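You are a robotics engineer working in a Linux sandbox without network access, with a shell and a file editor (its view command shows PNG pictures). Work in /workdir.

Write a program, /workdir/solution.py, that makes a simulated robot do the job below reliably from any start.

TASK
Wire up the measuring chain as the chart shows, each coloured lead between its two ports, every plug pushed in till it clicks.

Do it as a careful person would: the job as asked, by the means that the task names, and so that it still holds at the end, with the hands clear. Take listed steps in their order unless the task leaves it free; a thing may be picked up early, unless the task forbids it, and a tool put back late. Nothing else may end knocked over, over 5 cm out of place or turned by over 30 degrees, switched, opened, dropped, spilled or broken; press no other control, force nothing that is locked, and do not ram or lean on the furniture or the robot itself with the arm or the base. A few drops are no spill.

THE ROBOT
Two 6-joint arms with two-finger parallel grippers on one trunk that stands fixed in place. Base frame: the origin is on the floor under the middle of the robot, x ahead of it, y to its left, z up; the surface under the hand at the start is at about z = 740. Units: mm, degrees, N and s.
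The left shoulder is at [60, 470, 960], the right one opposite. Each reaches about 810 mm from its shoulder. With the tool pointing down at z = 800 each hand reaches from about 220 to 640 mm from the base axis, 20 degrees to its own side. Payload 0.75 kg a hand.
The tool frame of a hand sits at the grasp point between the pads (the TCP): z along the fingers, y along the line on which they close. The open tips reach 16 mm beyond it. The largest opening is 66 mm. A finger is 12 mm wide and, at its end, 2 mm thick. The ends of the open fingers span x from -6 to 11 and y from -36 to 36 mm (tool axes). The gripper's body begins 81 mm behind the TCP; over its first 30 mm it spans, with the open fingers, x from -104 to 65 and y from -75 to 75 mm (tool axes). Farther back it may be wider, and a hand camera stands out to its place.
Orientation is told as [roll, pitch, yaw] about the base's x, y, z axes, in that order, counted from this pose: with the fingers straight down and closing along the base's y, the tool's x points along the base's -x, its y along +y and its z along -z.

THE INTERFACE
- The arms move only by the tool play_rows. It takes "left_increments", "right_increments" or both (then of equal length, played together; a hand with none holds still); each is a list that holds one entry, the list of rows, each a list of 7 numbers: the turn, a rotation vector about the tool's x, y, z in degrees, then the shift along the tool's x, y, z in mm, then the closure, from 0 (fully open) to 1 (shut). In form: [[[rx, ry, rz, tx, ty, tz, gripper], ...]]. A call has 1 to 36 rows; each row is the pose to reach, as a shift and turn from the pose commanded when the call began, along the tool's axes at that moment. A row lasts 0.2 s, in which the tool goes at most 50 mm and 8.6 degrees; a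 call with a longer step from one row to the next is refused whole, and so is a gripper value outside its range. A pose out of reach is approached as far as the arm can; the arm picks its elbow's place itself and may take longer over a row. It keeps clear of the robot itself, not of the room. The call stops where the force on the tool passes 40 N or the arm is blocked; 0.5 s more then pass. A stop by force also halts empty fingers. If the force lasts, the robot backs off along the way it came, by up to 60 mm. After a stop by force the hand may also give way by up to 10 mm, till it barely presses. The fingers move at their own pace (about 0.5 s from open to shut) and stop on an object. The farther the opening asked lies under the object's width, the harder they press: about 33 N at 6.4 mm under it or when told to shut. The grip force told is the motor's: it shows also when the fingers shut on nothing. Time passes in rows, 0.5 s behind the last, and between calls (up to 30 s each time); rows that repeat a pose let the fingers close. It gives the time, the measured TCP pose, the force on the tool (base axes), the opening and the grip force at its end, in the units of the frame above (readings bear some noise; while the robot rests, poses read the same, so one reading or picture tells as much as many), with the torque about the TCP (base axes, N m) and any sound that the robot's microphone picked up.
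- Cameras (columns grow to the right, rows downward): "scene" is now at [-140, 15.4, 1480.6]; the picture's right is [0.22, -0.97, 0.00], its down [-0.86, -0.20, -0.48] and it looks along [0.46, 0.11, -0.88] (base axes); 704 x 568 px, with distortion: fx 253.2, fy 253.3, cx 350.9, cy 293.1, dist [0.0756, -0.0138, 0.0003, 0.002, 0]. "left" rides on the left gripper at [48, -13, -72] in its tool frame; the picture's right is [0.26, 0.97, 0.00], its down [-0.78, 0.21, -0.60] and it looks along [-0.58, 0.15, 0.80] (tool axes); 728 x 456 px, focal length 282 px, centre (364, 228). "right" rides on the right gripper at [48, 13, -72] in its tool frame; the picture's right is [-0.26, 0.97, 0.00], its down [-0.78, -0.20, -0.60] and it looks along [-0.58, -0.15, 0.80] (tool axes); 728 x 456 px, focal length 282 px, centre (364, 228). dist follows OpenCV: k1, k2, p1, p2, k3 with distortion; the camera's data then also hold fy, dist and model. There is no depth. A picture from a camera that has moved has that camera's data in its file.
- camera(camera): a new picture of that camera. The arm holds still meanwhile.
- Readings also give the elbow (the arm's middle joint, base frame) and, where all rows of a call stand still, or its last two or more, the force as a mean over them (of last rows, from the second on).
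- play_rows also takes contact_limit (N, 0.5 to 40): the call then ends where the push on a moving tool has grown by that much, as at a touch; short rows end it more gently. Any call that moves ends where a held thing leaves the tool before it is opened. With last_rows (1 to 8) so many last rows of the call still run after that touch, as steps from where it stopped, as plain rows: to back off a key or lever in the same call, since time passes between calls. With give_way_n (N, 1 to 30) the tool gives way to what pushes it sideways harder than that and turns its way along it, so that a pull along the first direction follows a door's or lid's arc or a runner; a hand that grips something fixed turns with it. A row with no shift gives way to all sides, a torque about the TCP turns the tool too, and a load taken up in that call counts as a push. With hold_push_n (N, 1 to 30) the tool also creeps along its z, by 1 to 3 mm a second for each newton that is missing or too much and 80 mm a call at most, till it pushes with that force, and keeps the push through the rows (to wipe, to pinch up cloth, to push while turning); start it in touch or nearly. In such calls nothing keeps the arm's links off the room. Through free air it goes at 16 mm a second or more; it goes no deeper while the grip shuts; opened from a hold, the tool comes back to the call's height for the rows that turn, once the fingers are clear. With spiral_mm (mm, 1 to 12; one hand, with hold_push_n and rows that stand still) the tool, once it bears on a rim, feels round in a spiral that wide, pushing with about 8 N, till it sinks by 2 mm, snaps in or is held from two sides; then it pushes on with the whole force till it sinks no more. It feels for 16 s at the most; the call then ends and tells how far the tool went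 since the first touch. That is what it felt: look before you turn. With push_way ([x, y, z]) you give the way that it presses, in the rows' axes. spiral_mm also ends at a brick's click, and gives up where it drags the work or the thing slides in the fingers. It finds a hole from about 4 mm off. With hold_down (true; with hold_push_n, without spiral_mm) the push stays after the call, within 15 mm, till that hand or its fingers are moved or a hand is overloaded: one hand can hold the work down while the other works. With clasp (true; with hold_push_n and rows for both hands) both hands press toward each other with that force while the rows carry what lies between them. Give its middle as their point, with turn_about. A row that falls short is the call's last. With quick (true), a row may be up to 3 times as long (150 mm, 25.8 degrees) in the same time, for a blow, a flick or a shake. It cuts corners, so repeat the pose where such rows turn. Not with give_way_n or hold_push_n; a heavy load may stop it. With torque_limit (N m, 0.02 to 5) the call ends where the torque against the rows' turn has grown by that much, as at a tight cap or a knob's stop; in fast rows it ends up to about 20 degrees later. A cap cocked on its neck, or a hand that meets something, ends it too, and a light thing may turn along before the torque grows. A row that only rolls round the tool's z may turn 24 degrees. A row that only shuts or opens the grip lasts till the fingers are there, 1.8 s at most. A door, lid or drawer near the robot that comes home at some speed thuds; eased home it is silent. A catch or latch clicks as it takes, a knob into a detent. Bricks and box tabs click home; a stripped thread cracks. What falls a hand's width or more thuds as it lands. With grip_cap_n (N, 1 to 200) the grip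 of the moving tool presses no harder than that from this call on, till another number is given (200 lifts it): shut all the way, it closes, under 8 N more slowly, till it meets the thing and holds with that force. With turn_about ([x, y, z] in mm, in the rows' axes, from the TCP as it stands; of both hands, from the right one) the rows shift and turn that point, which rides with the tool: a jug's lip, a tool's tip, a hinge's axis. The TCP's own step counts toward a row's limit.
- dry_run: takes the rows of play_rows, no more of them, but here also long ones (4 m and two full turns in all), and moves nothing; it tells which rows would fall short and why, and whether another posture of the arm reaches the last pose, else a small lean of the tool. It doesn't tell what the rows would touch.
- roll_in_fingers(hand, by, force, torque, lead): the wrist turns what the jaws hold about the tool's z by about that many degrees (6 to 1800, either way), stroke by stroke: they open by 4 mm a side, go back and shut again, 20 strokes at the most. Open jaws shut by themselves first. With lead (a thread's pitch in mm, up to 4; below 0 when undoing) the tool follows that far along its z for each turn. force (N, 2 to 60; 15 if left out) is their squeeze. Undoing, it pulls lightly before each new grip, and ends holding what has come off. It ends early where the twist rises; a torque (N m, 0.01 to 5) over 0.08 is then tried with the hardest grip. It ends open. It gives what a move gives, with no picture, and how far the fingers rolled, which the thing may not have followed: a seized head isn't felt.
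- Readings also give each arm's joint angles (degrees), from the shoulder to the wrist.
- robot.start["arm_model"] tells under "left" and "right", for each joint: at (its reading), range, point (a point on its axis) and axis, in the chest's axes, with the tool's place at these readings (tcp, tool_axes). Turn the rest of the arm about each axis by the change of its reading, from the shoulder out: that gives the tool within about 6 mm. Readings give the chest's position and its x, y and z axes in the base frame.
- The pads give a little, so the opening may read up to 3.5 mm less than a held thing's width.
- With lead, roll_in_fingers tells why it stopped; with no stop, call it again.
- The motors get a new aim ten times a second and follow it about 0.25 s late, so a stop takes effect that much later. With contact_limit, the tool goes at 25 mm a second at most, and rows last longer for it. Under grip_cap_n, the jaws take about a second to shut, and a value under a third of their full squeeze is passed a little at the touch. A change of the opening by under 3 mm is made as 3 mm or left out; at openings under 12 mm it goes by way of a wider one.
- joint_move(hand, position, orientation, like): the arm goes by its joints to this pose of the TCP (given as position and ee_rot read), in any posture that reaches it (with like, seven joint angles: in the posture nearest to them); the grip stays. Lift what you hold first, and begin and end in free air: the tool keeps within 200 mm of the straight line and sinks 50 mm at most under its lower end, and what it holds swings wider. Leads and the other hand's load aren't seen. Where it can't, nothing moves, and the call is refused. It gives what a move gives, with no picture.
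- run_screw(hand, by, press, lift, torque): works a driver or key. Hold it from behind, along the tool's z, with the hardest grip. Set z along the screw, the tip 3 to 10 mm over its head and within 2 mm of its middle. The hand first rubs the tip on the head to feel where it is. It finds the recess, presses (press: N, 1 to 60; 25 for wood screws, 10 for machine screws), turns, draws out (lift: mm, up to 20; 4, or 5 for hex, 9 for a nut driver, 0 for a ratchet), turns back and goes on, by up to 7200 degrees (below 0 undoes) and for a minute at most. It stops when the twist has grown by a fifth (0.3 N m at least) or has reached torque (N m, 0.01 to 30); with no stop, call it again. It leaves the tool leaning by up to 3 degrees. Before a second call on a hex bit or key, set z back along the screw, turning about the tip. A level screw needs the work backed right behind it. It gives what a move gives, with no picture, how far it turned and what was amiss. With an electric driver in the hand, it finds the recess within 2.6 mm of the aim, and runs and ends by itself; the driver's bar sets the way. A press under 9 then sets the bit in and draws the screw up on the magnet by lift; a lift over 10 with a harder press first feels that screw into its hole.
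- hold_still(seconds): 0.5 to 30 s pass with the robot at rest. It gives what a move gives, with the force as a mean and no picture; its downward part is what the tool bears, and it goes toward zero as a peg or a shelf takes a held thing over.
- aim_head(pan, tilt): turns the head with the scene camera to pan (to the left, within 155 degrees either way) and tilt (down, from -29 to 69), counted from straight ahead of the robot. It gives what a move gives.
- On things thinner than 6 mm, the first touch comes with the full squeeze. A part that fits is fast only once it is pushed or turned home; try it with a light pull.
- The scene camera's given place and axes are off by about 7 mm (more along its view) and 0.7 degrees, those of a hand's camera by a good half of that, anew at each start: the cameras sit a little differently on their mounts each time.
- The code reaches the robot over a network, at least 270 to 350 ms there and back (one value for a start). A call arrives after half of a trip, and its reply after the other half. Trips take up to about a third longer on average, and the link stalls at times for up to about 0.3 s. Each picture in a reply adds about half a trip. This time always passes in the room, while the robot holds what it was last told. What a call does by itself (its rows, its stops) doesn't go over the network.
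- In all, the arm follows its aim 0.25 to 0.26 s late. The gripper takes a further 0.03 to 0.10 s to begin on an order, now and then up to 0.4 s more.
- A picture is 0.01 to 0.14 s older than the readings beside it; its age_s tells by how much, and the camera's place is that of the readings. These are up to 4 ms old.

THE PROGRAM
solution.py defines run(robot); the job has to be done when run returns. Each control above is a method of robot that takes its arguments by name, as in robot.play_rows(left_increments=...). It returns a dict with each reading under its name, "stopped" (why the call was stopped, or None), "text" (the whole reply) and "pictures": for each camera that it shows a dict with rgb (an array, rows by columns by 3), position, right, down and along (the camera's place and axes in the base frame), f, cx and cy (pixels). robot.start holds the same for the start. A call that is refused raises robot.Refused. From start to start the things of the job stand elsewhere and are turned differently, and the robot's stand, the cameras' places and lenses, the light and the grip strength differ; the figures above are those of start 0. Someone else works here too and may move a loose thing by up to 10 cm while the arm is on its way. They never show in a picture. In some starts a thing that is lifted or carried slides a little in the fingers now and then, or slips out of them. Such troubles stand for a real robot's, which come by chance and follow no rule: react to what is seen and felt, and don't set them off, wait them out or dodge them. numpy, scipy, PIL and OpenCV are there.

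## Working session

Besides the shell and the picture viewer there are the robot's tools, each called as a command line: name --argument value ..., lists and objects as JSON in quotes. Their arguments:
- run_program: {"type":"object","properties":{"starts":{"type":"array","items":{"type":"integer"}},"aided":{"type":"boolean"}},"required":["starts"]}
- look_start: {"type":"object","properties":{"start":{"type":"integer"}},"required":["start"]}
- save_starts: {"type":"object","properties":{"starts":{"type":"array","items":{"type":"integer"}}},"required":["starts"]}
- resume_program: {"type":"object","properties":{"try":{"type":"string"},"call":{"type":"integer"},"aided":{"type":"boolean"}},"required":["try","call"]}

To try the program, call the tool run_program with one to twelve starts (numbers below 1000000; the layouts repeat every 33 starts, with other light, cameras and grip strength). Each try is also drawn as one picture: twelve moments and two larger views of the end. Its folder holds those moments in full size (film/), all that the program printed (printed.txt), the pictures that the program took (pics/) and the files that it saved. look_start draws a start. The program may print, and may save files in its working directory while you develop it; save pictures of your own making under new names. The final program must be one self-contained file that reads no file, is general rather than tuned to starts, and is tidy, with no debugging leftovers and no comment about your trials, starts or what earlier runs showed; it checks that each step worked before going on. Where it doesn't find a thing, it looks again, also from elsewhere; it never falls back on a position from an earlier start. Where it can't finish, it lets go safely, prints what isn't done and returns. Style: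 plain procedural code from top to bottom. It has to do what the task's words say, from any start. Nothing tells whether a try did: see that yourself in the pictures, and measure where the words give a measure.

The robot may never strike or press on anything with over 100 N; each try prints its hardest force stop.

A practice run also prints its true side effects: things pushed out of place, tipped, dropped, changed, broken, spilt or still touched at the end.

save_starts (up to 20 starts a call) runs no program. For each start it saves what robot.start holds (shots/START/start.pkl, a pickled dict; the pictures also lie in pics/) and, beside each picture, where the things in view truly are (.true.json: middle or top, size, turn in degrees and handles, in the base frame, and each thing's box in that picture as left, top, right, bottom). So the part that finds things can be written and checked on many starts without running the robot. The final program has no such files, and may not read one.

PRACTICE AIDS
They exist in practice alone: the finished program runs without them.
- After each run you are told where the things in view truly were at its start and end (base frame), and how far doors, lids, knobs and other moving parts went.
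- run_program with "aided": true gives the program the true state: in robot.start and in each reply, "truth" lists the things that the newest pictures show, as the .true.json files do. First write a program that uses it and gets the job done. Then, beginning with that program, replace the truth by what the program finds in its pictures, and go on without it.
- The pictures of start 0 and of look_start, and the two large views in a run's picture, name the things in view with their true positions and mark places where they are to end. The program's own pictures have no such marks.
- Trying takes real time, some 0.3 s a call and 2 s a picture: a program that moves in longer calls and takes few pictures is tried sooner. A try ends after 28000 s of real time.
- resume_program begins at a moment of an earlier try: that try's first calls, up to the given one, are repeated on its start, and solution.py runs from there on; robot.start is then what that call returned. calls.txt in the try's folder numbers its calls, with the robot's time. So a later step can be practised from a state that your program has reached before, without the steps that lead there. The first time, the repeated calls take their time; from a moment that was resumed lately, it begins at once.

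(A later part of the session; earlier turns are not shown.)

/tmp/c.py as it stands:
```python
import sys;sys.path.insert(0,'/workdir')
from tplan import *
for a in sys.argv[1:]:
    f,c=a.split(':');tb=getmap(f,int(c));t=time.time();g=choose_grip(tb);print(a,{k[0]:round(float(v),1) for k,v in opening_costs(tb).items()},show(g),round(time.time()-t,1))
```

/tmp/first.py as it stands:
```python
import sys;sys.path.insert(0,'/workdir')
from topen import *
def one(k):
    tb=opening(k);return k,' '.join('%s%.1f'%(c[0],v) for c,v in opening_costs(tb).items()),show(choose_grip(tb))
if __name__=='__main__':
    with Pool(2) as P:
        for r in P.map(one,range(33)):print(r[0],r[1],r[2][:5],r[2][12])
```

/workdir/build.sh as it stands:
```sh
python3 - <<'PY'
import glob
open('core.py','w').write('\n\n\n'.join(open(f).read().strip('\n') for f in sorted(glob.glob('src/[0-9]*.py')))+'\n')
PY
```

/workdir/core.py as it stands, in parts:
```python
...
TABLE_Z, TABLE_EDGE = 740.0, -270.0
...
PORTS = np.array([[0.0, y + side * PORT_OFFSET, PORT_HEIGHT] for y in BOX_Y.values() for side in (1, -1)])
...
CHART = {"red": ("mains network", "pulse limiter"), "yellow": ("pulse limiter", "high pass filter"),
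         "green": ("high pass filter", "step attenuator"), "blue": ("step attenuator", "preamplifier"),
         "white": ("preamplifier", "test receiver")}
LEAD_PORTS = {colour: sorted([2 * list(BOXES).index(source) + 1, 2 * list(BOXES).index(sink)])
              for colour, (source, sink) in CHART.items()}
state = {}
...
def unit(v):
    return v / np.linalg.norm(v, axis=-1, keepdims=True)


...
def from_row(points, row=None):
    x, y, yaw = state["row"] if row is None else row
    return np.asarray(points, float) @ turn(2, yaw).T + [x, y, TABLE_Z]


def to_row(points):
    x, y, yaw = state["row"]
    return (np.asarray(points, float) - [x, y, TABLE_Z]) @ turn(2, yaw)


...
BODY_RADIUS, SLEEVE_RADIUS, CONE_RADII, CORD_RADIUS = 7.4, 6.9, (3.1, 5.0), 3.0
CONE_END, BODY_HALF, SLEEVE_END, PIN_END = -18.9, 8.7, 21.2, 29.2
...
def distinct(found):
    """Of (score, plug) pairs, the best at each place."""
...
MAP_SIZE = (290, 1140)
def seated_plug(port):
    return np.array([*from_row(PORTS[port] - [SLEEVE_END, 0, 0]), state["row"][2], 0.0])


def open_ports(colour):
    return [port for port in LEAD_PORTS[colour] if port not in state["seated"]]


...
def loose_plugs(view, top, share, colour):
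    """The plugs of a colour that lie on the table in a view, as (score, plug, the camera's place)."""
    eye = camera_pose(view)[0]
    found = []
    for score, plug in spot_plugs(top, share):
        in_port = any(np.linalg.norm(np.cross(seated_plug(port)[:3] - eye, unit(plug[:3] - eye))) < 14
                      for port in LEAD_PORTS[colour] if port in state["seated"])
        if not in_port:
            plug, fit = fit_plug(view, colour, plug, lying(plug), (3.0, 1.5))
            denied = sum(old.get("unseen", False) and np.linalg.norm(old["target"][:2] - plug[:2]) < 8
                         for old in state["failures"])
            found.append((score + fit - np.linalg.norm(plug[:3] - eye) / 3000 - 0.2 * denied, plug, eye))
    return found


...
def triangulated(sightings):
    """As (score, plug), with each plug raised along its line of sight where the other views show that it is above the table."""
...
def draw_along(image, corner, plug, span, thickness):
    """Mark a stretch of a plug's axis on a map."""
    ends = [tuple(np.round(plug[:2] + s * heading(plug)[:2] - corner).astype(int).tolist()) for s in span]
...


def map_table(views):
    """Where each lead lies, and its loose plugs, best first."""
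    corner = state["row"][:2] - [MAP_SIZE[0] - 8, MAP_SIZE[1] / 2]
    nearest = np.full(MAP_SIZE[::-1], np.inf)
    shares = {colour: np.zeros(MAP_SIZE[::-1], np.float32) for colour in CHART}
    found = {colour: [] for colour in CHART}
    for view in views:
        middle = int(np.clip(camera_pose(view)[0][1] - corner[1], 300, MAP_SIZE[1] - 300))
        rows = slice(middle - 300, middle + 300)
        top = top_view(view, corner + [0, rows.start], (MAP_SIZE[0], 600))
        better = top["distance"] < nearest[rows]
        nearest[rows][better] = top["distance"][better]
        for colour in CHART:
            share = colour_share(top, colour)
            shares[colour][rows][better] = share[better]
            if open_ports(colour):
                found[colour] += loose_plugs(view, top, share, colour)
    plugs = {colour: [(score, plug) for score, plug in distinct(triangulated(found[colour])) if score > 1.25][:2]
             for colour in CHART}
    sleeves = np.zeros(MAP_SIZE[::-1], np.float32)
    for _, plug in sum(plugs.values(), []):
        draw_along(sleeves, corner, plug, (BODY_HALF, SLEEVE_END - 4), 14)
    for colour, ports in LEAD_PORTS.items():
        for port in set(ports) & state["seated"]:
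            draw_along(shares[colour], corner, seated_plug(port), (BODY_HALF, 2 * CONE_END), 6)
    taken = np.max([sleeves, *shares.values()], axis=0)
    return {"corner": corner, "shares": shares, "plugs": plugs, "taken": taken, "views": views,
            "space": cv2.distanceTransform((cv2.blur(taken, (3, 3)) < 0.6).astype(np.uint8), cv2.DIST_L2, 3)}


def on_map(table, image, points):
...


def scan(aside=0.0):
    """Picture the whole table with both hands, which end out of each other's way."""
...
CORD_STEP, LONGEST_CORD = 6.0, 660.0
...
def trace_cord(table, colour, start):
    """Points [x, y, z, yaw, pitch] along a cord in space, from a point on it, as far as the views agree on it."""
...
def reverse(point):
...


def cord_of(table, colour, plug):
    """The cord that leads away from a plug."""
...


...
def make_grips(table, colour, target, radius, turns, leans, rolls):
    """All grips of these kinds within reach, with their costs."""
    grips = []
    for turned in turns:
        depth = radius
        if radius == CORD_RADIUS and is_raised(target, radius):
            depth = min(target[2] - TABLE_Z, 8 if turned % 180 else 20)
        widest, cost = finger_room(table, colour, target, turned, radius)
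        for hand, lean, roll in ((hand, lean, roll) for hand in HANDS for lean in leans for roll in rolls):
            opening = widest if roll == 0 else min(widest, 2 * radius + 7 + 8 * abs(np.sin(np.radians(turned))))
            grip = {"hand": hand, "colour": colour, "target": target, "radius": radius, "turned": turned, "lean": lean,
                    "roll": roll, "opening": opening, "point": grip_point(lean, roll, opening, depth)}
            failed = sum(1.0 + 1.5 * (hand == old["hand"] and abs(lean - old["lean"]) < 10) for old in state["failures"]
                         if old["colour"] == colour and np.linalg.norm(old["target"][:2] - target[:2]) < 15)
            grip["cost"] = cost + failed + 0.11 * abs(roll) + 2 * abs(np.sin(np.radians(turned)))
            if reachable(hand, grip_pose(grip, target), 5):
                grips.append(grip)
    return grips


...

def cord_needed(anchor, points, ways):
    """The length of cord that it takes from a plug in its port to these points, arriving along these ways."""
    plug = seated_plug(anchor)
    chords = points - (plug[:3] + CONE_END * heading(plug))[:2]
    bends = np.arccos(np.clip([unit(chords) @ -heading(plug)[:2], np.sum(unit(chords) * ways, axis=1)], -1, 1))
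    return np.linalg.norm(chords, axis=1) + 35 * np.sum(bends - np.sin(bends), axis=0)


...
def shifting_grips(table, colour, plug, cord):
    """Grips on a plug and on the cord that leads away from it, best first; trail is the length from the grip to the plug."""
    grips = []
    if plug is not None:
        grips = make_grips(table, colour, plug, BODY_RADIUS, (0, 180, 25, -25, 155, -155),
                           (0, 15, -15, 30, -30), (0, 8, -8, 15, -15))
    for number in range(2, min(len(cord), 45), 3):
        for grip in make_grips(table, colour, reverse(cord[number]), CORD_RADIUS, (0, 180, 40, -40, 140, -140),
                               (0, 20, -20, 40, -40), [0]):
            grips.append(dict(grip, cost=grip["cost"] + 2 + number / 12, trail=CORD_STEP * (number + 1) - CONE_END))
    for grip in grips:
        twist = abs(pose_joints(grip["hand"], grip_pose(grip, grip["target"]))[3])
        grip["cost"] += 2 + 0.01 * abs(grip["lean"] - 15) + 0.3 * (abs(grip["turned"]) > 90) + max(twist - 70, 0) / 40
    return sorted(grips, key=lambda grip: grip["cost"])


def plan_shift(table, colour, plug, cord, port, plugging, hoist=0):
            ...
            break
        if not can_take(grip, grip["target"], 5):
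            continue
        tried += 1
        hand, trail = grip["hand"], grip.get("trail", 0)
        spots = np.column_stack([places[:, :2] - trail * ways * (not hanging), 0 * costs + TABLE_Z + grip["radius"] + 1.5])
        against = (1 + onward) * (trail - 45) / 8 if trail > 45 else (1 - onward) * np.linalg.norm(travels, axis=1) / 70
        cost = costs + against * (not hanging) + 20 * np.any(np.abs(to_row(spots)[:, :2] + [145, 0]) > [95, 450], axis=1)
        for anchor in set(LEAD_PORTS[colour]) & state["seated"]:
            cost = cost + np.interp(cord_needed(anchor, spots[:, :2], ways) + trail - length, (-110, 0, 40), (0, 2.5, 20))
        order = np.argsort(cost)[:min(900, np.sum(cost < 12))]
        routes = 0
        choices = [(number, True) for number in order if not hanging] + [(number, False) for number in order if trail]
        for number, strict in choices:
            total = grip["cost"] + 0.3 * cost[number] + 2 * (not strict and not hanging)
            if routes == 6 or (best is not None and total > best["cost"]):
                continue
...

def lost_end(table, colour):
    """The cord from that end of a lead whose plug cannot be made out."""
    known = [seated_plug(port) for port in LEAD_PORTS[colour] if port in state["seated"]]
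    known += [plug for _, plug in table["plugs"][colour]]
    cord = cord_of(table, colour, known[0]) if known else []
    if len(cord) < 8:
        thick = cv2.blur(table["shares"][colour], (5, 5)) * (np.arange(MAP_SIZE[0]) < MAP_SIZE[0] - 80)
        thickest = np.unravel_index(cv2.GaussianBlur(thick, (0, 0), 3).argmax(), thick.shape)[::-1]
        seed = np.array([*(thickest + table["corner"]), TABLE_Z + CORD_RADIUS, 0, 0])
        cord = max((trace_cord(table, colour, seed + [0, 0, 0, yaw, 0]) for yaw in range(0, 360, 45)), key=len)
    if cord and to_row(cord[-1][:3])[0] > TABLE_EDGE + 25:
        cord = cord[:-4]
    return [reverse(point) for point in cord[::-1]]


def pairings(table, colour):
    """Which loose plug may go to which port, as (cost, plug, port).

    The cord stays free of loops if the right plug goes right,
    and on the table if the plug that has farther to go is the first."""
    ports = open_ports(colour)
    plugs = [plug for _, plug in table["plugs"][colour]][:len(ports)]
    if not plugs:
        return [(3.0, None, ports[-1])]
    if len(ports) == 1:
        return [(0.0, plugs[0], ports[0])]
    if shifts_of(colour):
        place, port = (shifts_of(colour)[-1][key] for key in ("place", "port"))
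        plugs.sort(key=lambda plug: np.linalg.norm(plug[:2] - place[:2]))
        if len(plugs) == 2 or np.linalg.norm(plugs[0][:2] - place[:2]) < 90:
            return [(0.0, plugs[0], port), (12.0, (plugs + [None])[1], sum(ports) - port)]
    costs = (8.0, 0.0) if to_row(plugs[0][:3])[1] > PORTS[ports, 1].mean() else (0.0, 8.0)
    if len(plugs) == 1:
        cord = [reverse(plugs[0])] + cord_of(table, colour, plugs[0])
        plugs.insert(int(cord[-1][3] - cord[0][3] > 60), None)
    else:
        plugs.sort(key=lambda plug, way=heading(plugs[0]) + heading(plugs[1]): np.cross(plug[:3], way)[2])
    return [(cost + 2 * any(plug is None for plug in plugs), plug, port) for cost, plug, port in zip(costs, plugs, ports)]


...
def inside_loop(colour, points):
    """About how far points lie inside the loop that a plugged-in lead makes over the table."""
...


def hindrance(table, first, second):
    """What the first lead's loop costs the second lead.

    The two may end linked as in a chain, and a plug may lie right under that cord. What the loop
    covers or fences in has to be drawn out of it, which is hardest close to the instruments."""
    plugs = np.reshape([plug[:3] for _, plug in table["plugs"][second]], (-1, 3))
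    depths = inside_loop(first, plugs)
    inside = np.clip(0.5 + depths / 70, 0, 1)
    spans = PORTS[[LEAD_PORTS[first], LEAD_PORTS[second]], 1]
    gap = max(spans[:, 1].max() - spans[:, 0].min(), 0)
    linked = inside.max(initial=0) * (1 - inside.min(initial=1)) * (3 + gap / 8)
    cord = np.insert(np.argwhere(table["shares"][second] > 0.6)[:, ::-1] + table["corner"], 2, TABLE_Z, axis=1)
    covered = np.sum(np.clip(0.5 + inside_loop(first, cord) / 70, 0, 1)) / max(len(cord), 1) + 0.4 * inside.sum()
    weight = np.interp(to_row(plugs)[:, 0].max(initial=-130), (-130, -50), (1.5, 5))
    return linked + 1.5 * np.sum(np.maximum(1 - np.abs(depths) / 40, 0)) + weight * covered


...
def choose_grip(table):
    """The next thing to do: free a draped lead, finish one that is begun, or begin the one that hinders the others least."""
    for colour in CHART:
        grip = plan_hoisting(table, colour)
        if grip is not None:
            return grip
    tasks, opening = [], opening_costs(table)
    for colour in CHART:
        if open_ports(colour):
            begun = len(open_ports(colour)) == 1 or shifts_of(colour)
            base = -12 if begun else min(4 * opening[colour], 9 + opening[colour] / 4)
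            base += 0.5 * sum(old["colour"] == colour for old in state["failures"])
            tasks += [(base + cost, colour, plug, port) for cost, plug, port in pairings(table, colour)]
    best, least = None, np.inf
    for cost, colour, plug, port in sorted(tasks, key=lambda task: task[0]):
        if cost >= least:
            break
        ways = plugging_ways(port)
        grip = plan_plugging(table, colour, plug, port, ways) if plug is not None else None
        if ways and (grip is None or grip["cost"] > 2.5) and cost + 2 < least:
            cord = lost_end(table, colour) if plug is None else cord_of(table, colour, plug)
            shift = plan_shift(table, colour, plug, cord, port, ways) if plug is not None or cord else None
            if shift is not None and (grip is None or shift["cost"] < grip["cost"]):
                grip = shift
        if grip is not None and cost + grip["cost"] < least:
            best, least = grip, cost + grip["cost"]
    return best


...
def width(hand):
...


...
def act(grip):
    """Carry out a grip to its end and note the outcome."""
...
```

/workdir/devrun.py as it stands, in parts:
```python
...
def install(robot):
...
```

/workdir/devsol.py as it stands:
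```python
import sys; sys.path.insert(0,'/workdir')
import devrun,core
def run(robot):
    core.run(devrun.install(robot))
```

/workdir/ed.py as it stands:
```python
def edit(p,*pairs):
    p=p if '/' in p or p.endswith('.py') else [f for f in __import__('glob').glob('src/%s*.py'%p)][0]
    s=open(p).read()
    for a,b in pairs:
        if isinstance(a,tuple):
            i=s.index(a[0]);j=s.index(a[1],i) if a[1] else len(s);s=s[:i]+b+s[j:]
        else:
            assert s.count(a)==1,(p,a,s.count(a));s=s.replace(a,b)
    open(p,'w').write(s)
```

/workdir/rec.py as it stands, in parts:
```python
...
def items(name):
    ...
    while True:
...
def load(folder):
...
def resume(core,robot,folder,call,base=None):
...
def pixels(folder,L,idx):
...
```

View /workdir/v/a.png

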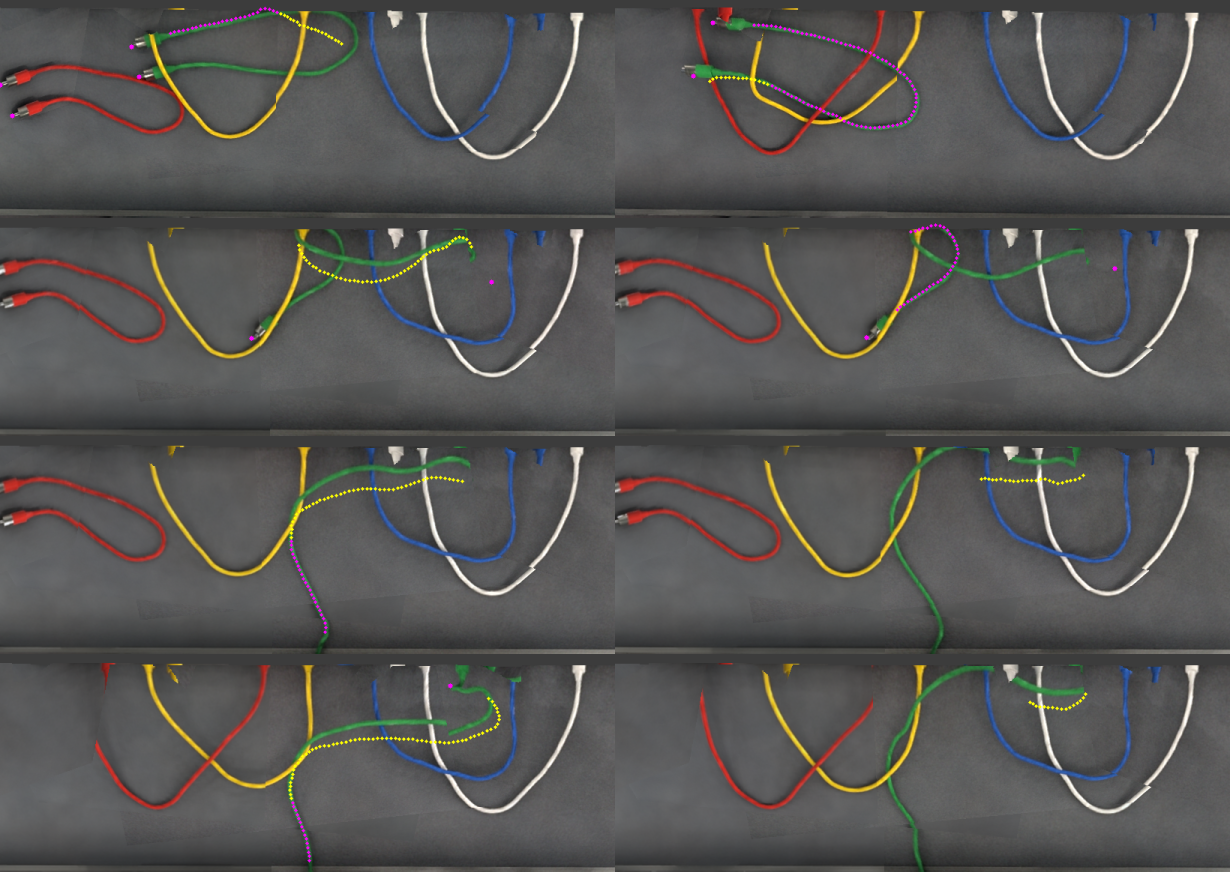

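```bash
cd /workdir && python3 - <<'E'
from ed import edit
edit('45',
("""    plugs = {colour: [(score, plug) for score, plug in distinct(triangulated(found[colour])) if score > 1.25][:2]
             for colour in CHART}
""","""    plugs = {colour: [(score, plug) for score, plug in distinct(triangulated(found[colour]))
                      if score > 1.25 and all(np.linalg.norm(plug[:3] - seated[:3]) > 55 for seated in seated_plugs(colour))][:2]
             for colour in CHART}
"""),
("""    for colour, ports in LEAD_PORTS.items():
        for port in set(ports) & state["seated"]:
            draw_along(shares[colour], corner, seated_plug(port), (BODY_HALF, 2 * CONE_END), 6)
""","""    for colour in CHART:
        for plug in seated_plugs(colour):
            draw_along(shares[colour], corner, plug, (BODY_HALF, 2 * CONE_END), 6)
"""),
("""        in_port = any(np.linalg.norm(np.cross(seated_plug(port)[:3] - eye, unit(plug[:3] - eye))) < 14
                      for port in LEAD_PORTS[colour] if port in state["seated"])
        if not in_port:
""","""        if all(np.linalg.norm(np.cross(seated[:3] - eye, unit(plug[:3] - eye))) > 14 for seated in seated_plugs(colour)):
"""),
("def open_ports(","""def seated_plugs(colour):
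    return [seated_plug(port) for port in LEAD_PORTS[colour] if port in state["seated"]]


def open_ports("""))
edit('50',
(('def lost_end','def pairings'),'''def hanging_cord(table, colour):
    """The cord from where it leaves the table's front edge, if it does so just once."""
    x, y = np.meshgrid(TABLE_EDGE + np.arange(3.0, 10, 2), np.arange(-540.0, 560))
    points = from_row(np.dstack([x, y, 0 * x + CORD_RADIUS]))
    crossings = np.flatnonzero(on_map(table, table["shares"][colour], points).mean(axis=1) > 0.45)
    if len(crossings) < 3 or np.ptp(crossings) > 40:
        return []
    seed = points[int(np.median(crossings)), 1]
    return max((trace_cord(table, colour, np.array([*seed, yaw, 0])) for yaw in (0, 35, -35, 65, -65)), key=len)


def lost_end(table, colour):
    """The cord from that end of a lead whose plug cannot be made out."""
    cord = hanging_cord(table, colour)
    if len(cord) >= 8:
        return cord
    known = seated_plugs(colour) + [plug for _, plug in table["plugs"][colour]]
    cord = cord_of(table, colour, known[0]) if known else []
    if CORD_STEP * len(cord) < 0.8 * np.ptp(PORTS[LEAD_PORTS[colour], 1]):
        thick = cv2.blur(table["shares"][colour], (5, 5)) * (np.arange(MAP_SIZE[0]) < MAP_SIZE[0] - 80)
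        thickest = np.unravel_index(cv2.GaussianBlur(thick, (0, 0), 3).argmax(), thick.shape)[::-1]
        seed = np.array([*(thickest + table["corner"]), TABLE_Z + CORD_RADIUS, 0, 0])
        cords = [cord] + [trace_cord(table, colour, seed + [0, 0, 0, yaw, 0]) for yaw in range(0, 360, 45)]
        cord = max((cord for cord in cords if cord and all(np.linalg.norm(cord[-1][:2] - plug[:2]) > 60 for plug in known)),
                   key=len, default=[])
    if cord and to_row(cord[-1][:3])[0] > TABLE_EDGE + 25:
        cord = cord[:-4]
    return [reverse(point) for point in cord[::-1]]


'''),
("""            grips.append(dict(grip, cost=grip["cost"] + 2 + number / 12, trail=CORD_STEP * (number + 1) - CONE_END))
""","""            cost = grip["cost"] + 2 + number / 12 + np.interp(cord[number][2] - TABLE_Z, (15, 45), (0, 3))
            grips.append(dict(grip, cost=cost, trail=CORD_STEP * (number + 1) - CONE_END))
"""),
("""np.linalg.norm(old["target"][:2] - target[:2]) < 15)""","""np.linalg.norm(old["target"][:2] - target[:2]) < blame)"""),
("""    grips = []
    for turned in turns:""","""    grips, blame = [], 15 if radius == BODY_RADIUS else 30
    for turned in turns:"""),
("""    covered = np.sum(np.clip(0.5 + inside_loop(first, cord) / 70, 0, 1)) / max(len(cord), 1) + 0.4 * inside.sum()
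    weight = np.interp(to_row(plugs)[:, 0].max(initial=-130), (-130, -50), (1.5, 5))
    return linked + 1.5 * np.sum(np.maximum(1 - np.abs(depths) / 40, 0)) + weight * covered
""","""    covered = np.sum(np.clip(0.5 + inside_loop(first, cord) / 70, 0, 1)) / max(len(cord), 1)
    weight = np.interp(to_row(plugs)[:, 0].max(initial=-130), (-130, -50), (1.5, 5))
    return linked + 1.5 * np.sum(np.maximum(1 - np.abs(depths) / 40, 0)) + 2 * inside.sum() + weight * covered
"""),
("""What the loop
    covers or fences in has to be drawn out of it, which is hardest close to the instruments.""","""What the loop
    fences in or covers has to be drawn out of it, which is hardest close to the instruments."""),
("""        for anchor in set(LEAD_PORTS[colour]) & state["seated"]:""","""        for anchor in seated_plugs(colour):"""),
("""def cord_needed(anchor, points, ways):""","""def cord_needed(plug, points, ways):"""),
("""    plug = seated_plug(anchor)
""",""),
)
E
sh build.sh; python3 lint.py core.py | tail -2; python3 /tmp/c.py 034_start1986:273 034_start1986:290 034_start2006:327 034_start2006:410 034_start2006:431 034_start2006:560 034_start2006:737 034_start1984:445 034_start1984:479 033_start1320:416 034_start2007:398; python3 /tmp/first.py | awk '{print $1,$2,$3,$4,$5,$6,$7}' | paste - - -
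```

```text
1756 lines; over 120/140/150: [54, 0, 0] 130
blank runs []
034_start1986:273 {'r': 6.9, 'g': 0.0} ('green', 8, 'right', 'r3', '[-44   6 427]', 'turn', 0, 'lean', 0, 'roll', 0, None, 'op 17 cost 11.3', (270.9, '[-140    0   79]')) 2.9
034_start1986:290 {'r': 7.0, 'g': 0.0} ('red', 4, 'left', 'r7', '[-100  419  110]', 'turn', 0, 'lean', 20, 'roll', 0, -12, 'op 26 cost 1.1', False) 3.1
034_start2006:327 {'r': 0.0} ('green', 3, 'right', 'r3', '[-99  49 479]', 'turn', 0, 'lean', 20, 'roll', 0, None, 'op 11 cost 6.8', (54.9, '[-80 150  40]')) 2.7
034_start2006:410 {'r': 0.0} ('green', 3, 'right', 'r3', '[-247   14  177]', 'turn', 0, 'lean', 20, 'roll', 0, None, 'op 17 cost 5.1', (36.9, '[-80 150  60]')) 3.1
034_start2006:431 {'r': 0.0} ('green', 3, 'right', 'r3', '[-248   12  180]', 'turn', 0, 'lean', 40, 'roll', 0, None, 'op 17 cost 4.7', (36.9, '[-80 175  40]')) 2.8
034_start2006:560 {} ('green', 3, 'left', 'r3', '[-248   38  189]', 'turn', 0, 'lean', 20, 'roll', 0, None, 'op 17 cost 5.0', (36.9, '[-80 200  40]')) 2.4
034_start2006:737 {} ('green', 3, 'right', 'r3', '[-247   45  184]', 'turn', 0, 'lean', 20, 'roll', 0, None, 'op 17 cost 7.3', (36.9, '[-80   0  60]')) 1.8
034_start1984:445 {} ('green', 8, 'left', 'r7', '[-187  123    0]', 'turn', 0, 'lean', 15, 'roll', 0, None, 'op 26 cost 2.7', (None, '[-200  -50  -60]')) 0.4
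034_start1984:479 {} ('green', 8, 'left', 'r3', '[-260  109  551]', 'turn', 0, 'lean', 20, 'roll', 0, None, 'op 17 cost 6.1', (36.9, '[-80   0 -60]')) 1.4
033_start1320:416 {} ('red', 1, 'left', 'r3', '[-249   98  476]', 'turn', -140, 'lean', -20, 'roll', 0, None, 'op 31 cost 14.1', (216.9, '[-200  275  100]')) 1.4
034_start2007:398 {'r': 0.0} ('green', 3, 'right', 'r3', '[-255 -138  544]', 'turn', 0, 'lean', 20, 'roll', 0, None, 'op 17 cost 5.9', (36.9, '[-80   0  60]')) 1.0
0 r5.2 y0.0 g10.9 b11.2 w14.9 ('yellow',	1 r8.7 y0.0 g8.4 b9.8 w14.0 ('yellow',	2 r7.4 y0.0 g11.6 b18.8 w14.6 ('yellow',
3 r9.2 y0.9 g10.2 b4.9 w0.0 ('white',	4 r6.3 y0.0 g2.0 b5.8 w9.6 ('yellow',	5 r7.8 y0.0 g8.9 b16.9 w15.2 ('yellow',
6 r6.9 y0.0 g4.6 b7.8 w6.2 ('yellow',	7 r8.7 y0.0 g11.6 b17.5 w14.4 ('yellow',	8 r1.7 y0.0 g11.5 b4.7 w8.5 ('yellow',
9 r7.4 y0.0 g11.6 b5.3 w11.1 ('yellow',	10 r7.0 y0.0 g6.3 b12.1 w13.3 ('yellow',	11 r6.4 y0.0 g12.6 b17.8 w14.3 ('yellow',
12 r13.8 y0.0 g9.7 b5.4 w6.0 ('yellow',	13 r7.3 y1.5 g8.8 b0.0 w7.7 ('blue',	14 r8.2 y0.0 g10.8 b14.5 w9.8 ('yellow',
15 r7.7 y0.0 g12.3 b17.5 w13.5 ('yellow',	16 r1.9 y0.0 g10.5 b15.1 w15.6 ('yellow',	17 r2.0 y0.1 g11.3 b0.0 w4.2 ('blue',
18 r6.0 y0.0 g10.7 b10.4 w12.4 ('yellow',	19 r8.6 y0.0 g12.3 b12.1 w15.4 ('green',	20 r8.5 y0.0 g11.9 b18.4 w15.8 ('yellow',
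21 r7.4 y0.0 g11.5 b7.2 w9.2 ('yellow',	22 r3.1 y0.0 g12.0 b10.8 w10.7 ('yellow',	23 r0.7 y0.0 g11.3 b13.5 w14.9 ('yellow',
24 r20.4 y0.0 g13.6 b6.6 w7.2 ('yellow',	25 r1.5 y0.0 g10.4 b6.3 w5.2 ('yellow',	26 r6.7 y0.0 g5.5 b10.6 w7.5 ('yellow',
27 r12.8 y0.0 g11.6 b5.3 w9.4 ('yellow',	28 r6.7 y5.9 g6.3 b5.5 w0.0 ('white',	29 r6.8 y0.0 g7.4 b9.8 w2.8 ('yellow',
30 r3.9 y0.0 g10.6 b8.0 w14.3 ('yellow',	31 r16.0 y0.0 g11.3 b7.1 w13.2 ('yellow',	32 r6.8 y0.0 g4.1 b18.0 w7.8 ('yellow',
```

```bash
cd /workdir && sed -i 's/min(4 \* opening\[colour\], 9 + opening\[colour\] \/ 4)/min(4 * opening[colour], 12 + opening[colour] \/ 4)/' src/50_plan.py && sh build.sh && python3 /tmp/c.py 034_start1986:290; cat e3.py | head -30; cat > e4.py <<'E'
import sys; sys.path.insert(0,'/workdir')
import devrun,core,rec,json,numpy as np
from core import state
def run(robot):
    folder,call,rounds,patch=json.load(open('/workdir/e4.json'))
    r=devrun.install(robot)
    L=rec.load('/workdir/runs/'+folder);i=[k for k,e in enumerate(L) if e['call']==call][0]
    views=rec.pixels('/workdir/runs/'+folder,L,range(i-5,i+1))
    rec.resume(vars(core),r,folder,call);state.setdefault('shifts',[])
    exec(patch,vars(core))
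    for _ in range(rounds):
        g=core.choose_grip(core.map_table(views))
        if g is None:break
        core.act(g);views=core.scan()
    core.map_table(views)
E
python3 - <<'E'
import json,inspect,core
src=inspect.getsource(core.carry_route).replace('(62, 45, 95, 130)','(130, 95, 62, 45)')
json.dump(['034_start1997',215,2,src],open('e4.json','w'))
E
cp e4.py solution.py
```

```text
034_start1986:290 {'r': 7.0, 'g': 0.0} ('green', 8, 'right', 'r3', '[-47   9 423]', 'turn', 0, 'lean', 20, 'roll', 0, None, 'op 17 cost 12.7', (270.9, '[-120  -25   79]')) 2.9
from ed import edit
edit('45',
('''        angles = paths[:, -1, None, 3:] + CORD_BENDS
''','''        angles = np.clip(paths[:, -1, None, 3:] + CORD_BENDS, [-np.inf, -36], [np.inf, 36])
'''),
('(300 / np.linalg.norm(points - pose[0], axis=2, keepdims=True)) ** 3','(300 / np.linalg.norm(points - pose[0], axis=2, keepdims=True)) ** 2'),
('''gains = shown[..., 0] / (shown[..., 1] + 0.02) - 0.35 - np.sum((CORD_BENDS / [70, 50]) ** 2, axis=1) - (points[..., 2] - TABLE_Z) / 1000''',
'''aloft = np.interp(points[..., 2] - TABLE_Z, (0, 60, 90), (0, 0.1, 1))
        gains = (shown[..., 0] / (shown[..., 1] + 0.02)) ** 1.5 - 0.3 - aloft - np.sum((CORD_BENDS / [70, 50]) ** 2, axis=1)'''),
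('''            best, best_score = list(paths[0, 1:]), scores[0]
''','''            best, best_score = list(paths[0, 1:]), scores[0]
            if to_row(best[-1][:3])[0] < TABLE_EDGE + 6 and np.cos(np.radians(best[-1][3])) < -0.5:
                break
'''))
```

resume_program --try "034_start1997" --call 215 --aided true

```text
start 1997: the program ran to its end; ended at 664 s after 63 calls; force stops 0; side effects: none; picture: runs/035_start1997/film.png
truly, at the start (base frame, mm): red coaxial lead middle [457.0, 134.0, 743.0]; red coaxial plug middle [363.0, 218.0, 747.0], turned 67.0 degrees; red coaxial plug middle [397.0, 246.0, 747.0], turned 143.0 degrees; yellow coaxial lead middle [329.0, -401.0, 743.0]; yellow coaxial plug middle [316.0, -287.0, 747.0], turned 27.0 degrees; yellow coaxial plug middle [360.0, -290.0, 747.0], turned 156.0 degrees; green coaxial lead middle [502.0, 169.0, 745.0]; green coaxial plug middle [461.0, 312.0, 747.0], turned -168.0 degrees; green coaxial plug middle [501.0, 330.0, 747.0], turned -167.0 degrees; blue coaxial lead middle [377.0, -112.0, 743.0]; blue coaxial plug middle [364.0, 1.0, 747.0], turned 118.0 degrees; blue coaxial plug middle [408.0, -2.0, 747.0], turned 146.0 degrees; white coaxial lead middle [502.0, -310.0, 743.0]; white coaxial plug middle [461.0, -191.0, 747.0], turned -178.0 degrees; white coaxial plug middle [504.0, -182.0, 747.0], turned 23.0 degrees
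truly, at the end (base frame, mm): red coaxial lead middle [457.0, 134.0, 743.0]; red coaxial plug middle [363.0, 218.0, 747.0], turned 67.0 degrees; red coaxial plug middle [397.0, 246.0, 747.0], turned 143.0 degrees; yellow coaxial lead middle [429.0, 58.0, 763.0]; yellow coaxial plug middle [530.0, 160.0, 782.0], turned -83.0 degrees; yellow coaxial plug middle [529.0, -42.0, 782.0], turned 91.0 degrees; green coaxial lead middle [502.0, 169.0, 745.0]; green coaxial plug middle [461.0, 312.0, 747.0], turned -168.0 degrees; green coaxial plug middle [501.0, 330.0, 747.0], turned -167.0 degrees; blue coaxial lead middle [429.0, -221.0, 765.0]; blue coaxial plug middle [529.0, -120.0, 783.0], turned -103.0 degrees; blue coaxial plug middle [529.0, -321.0, 783.0], turned -171.0 degrees; white coaxial lead middle [416.0, -287.0, 760.0]; white coaxial plug middle [530.0, -181.0, 782.0], turned -84.0 degrees; white coaxial plug middle [529.0, -399.0, 782.0], turned 84.0 degrees
```

```bash
cd /workdir && python3 - <<'E'
from ed import edit
edit('50',
('''def carry_route(hand, start, ends):
    """Poses that take a held plug from the table to the ends, over whatever is in the way, or None."""
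''','''def carry_route(hand, start, ends, high=False):
    """Poses that take a held plug from the table to the ends, over whatever is in the way, or None.

    From high up its cord runs more easily through under other leads."""
'''),
("for lift in (62, 45, 95, 130):","for lift in (130, 95, 62, 45) if high else (62, 45, 95, 130):"))
edit('60',("""route = carry_route(hand, state["goal"][hand], ends)""","""route = carry_route(hand, state["goal"][hand], ends, high=width(hand) > 10 and len(state["seated"]) > 1)"""))
E
sh build.sh; python3 lint.py core.py | tail -2; timeout 500 python3 mock.py | tail -1; cp devsol.py solution.py
```

```text
1758 lines; over 120/140/150: [54, 0, 0] 130
blank runs []
Not done: the white lead is not clicked into the test receiver's input.
```

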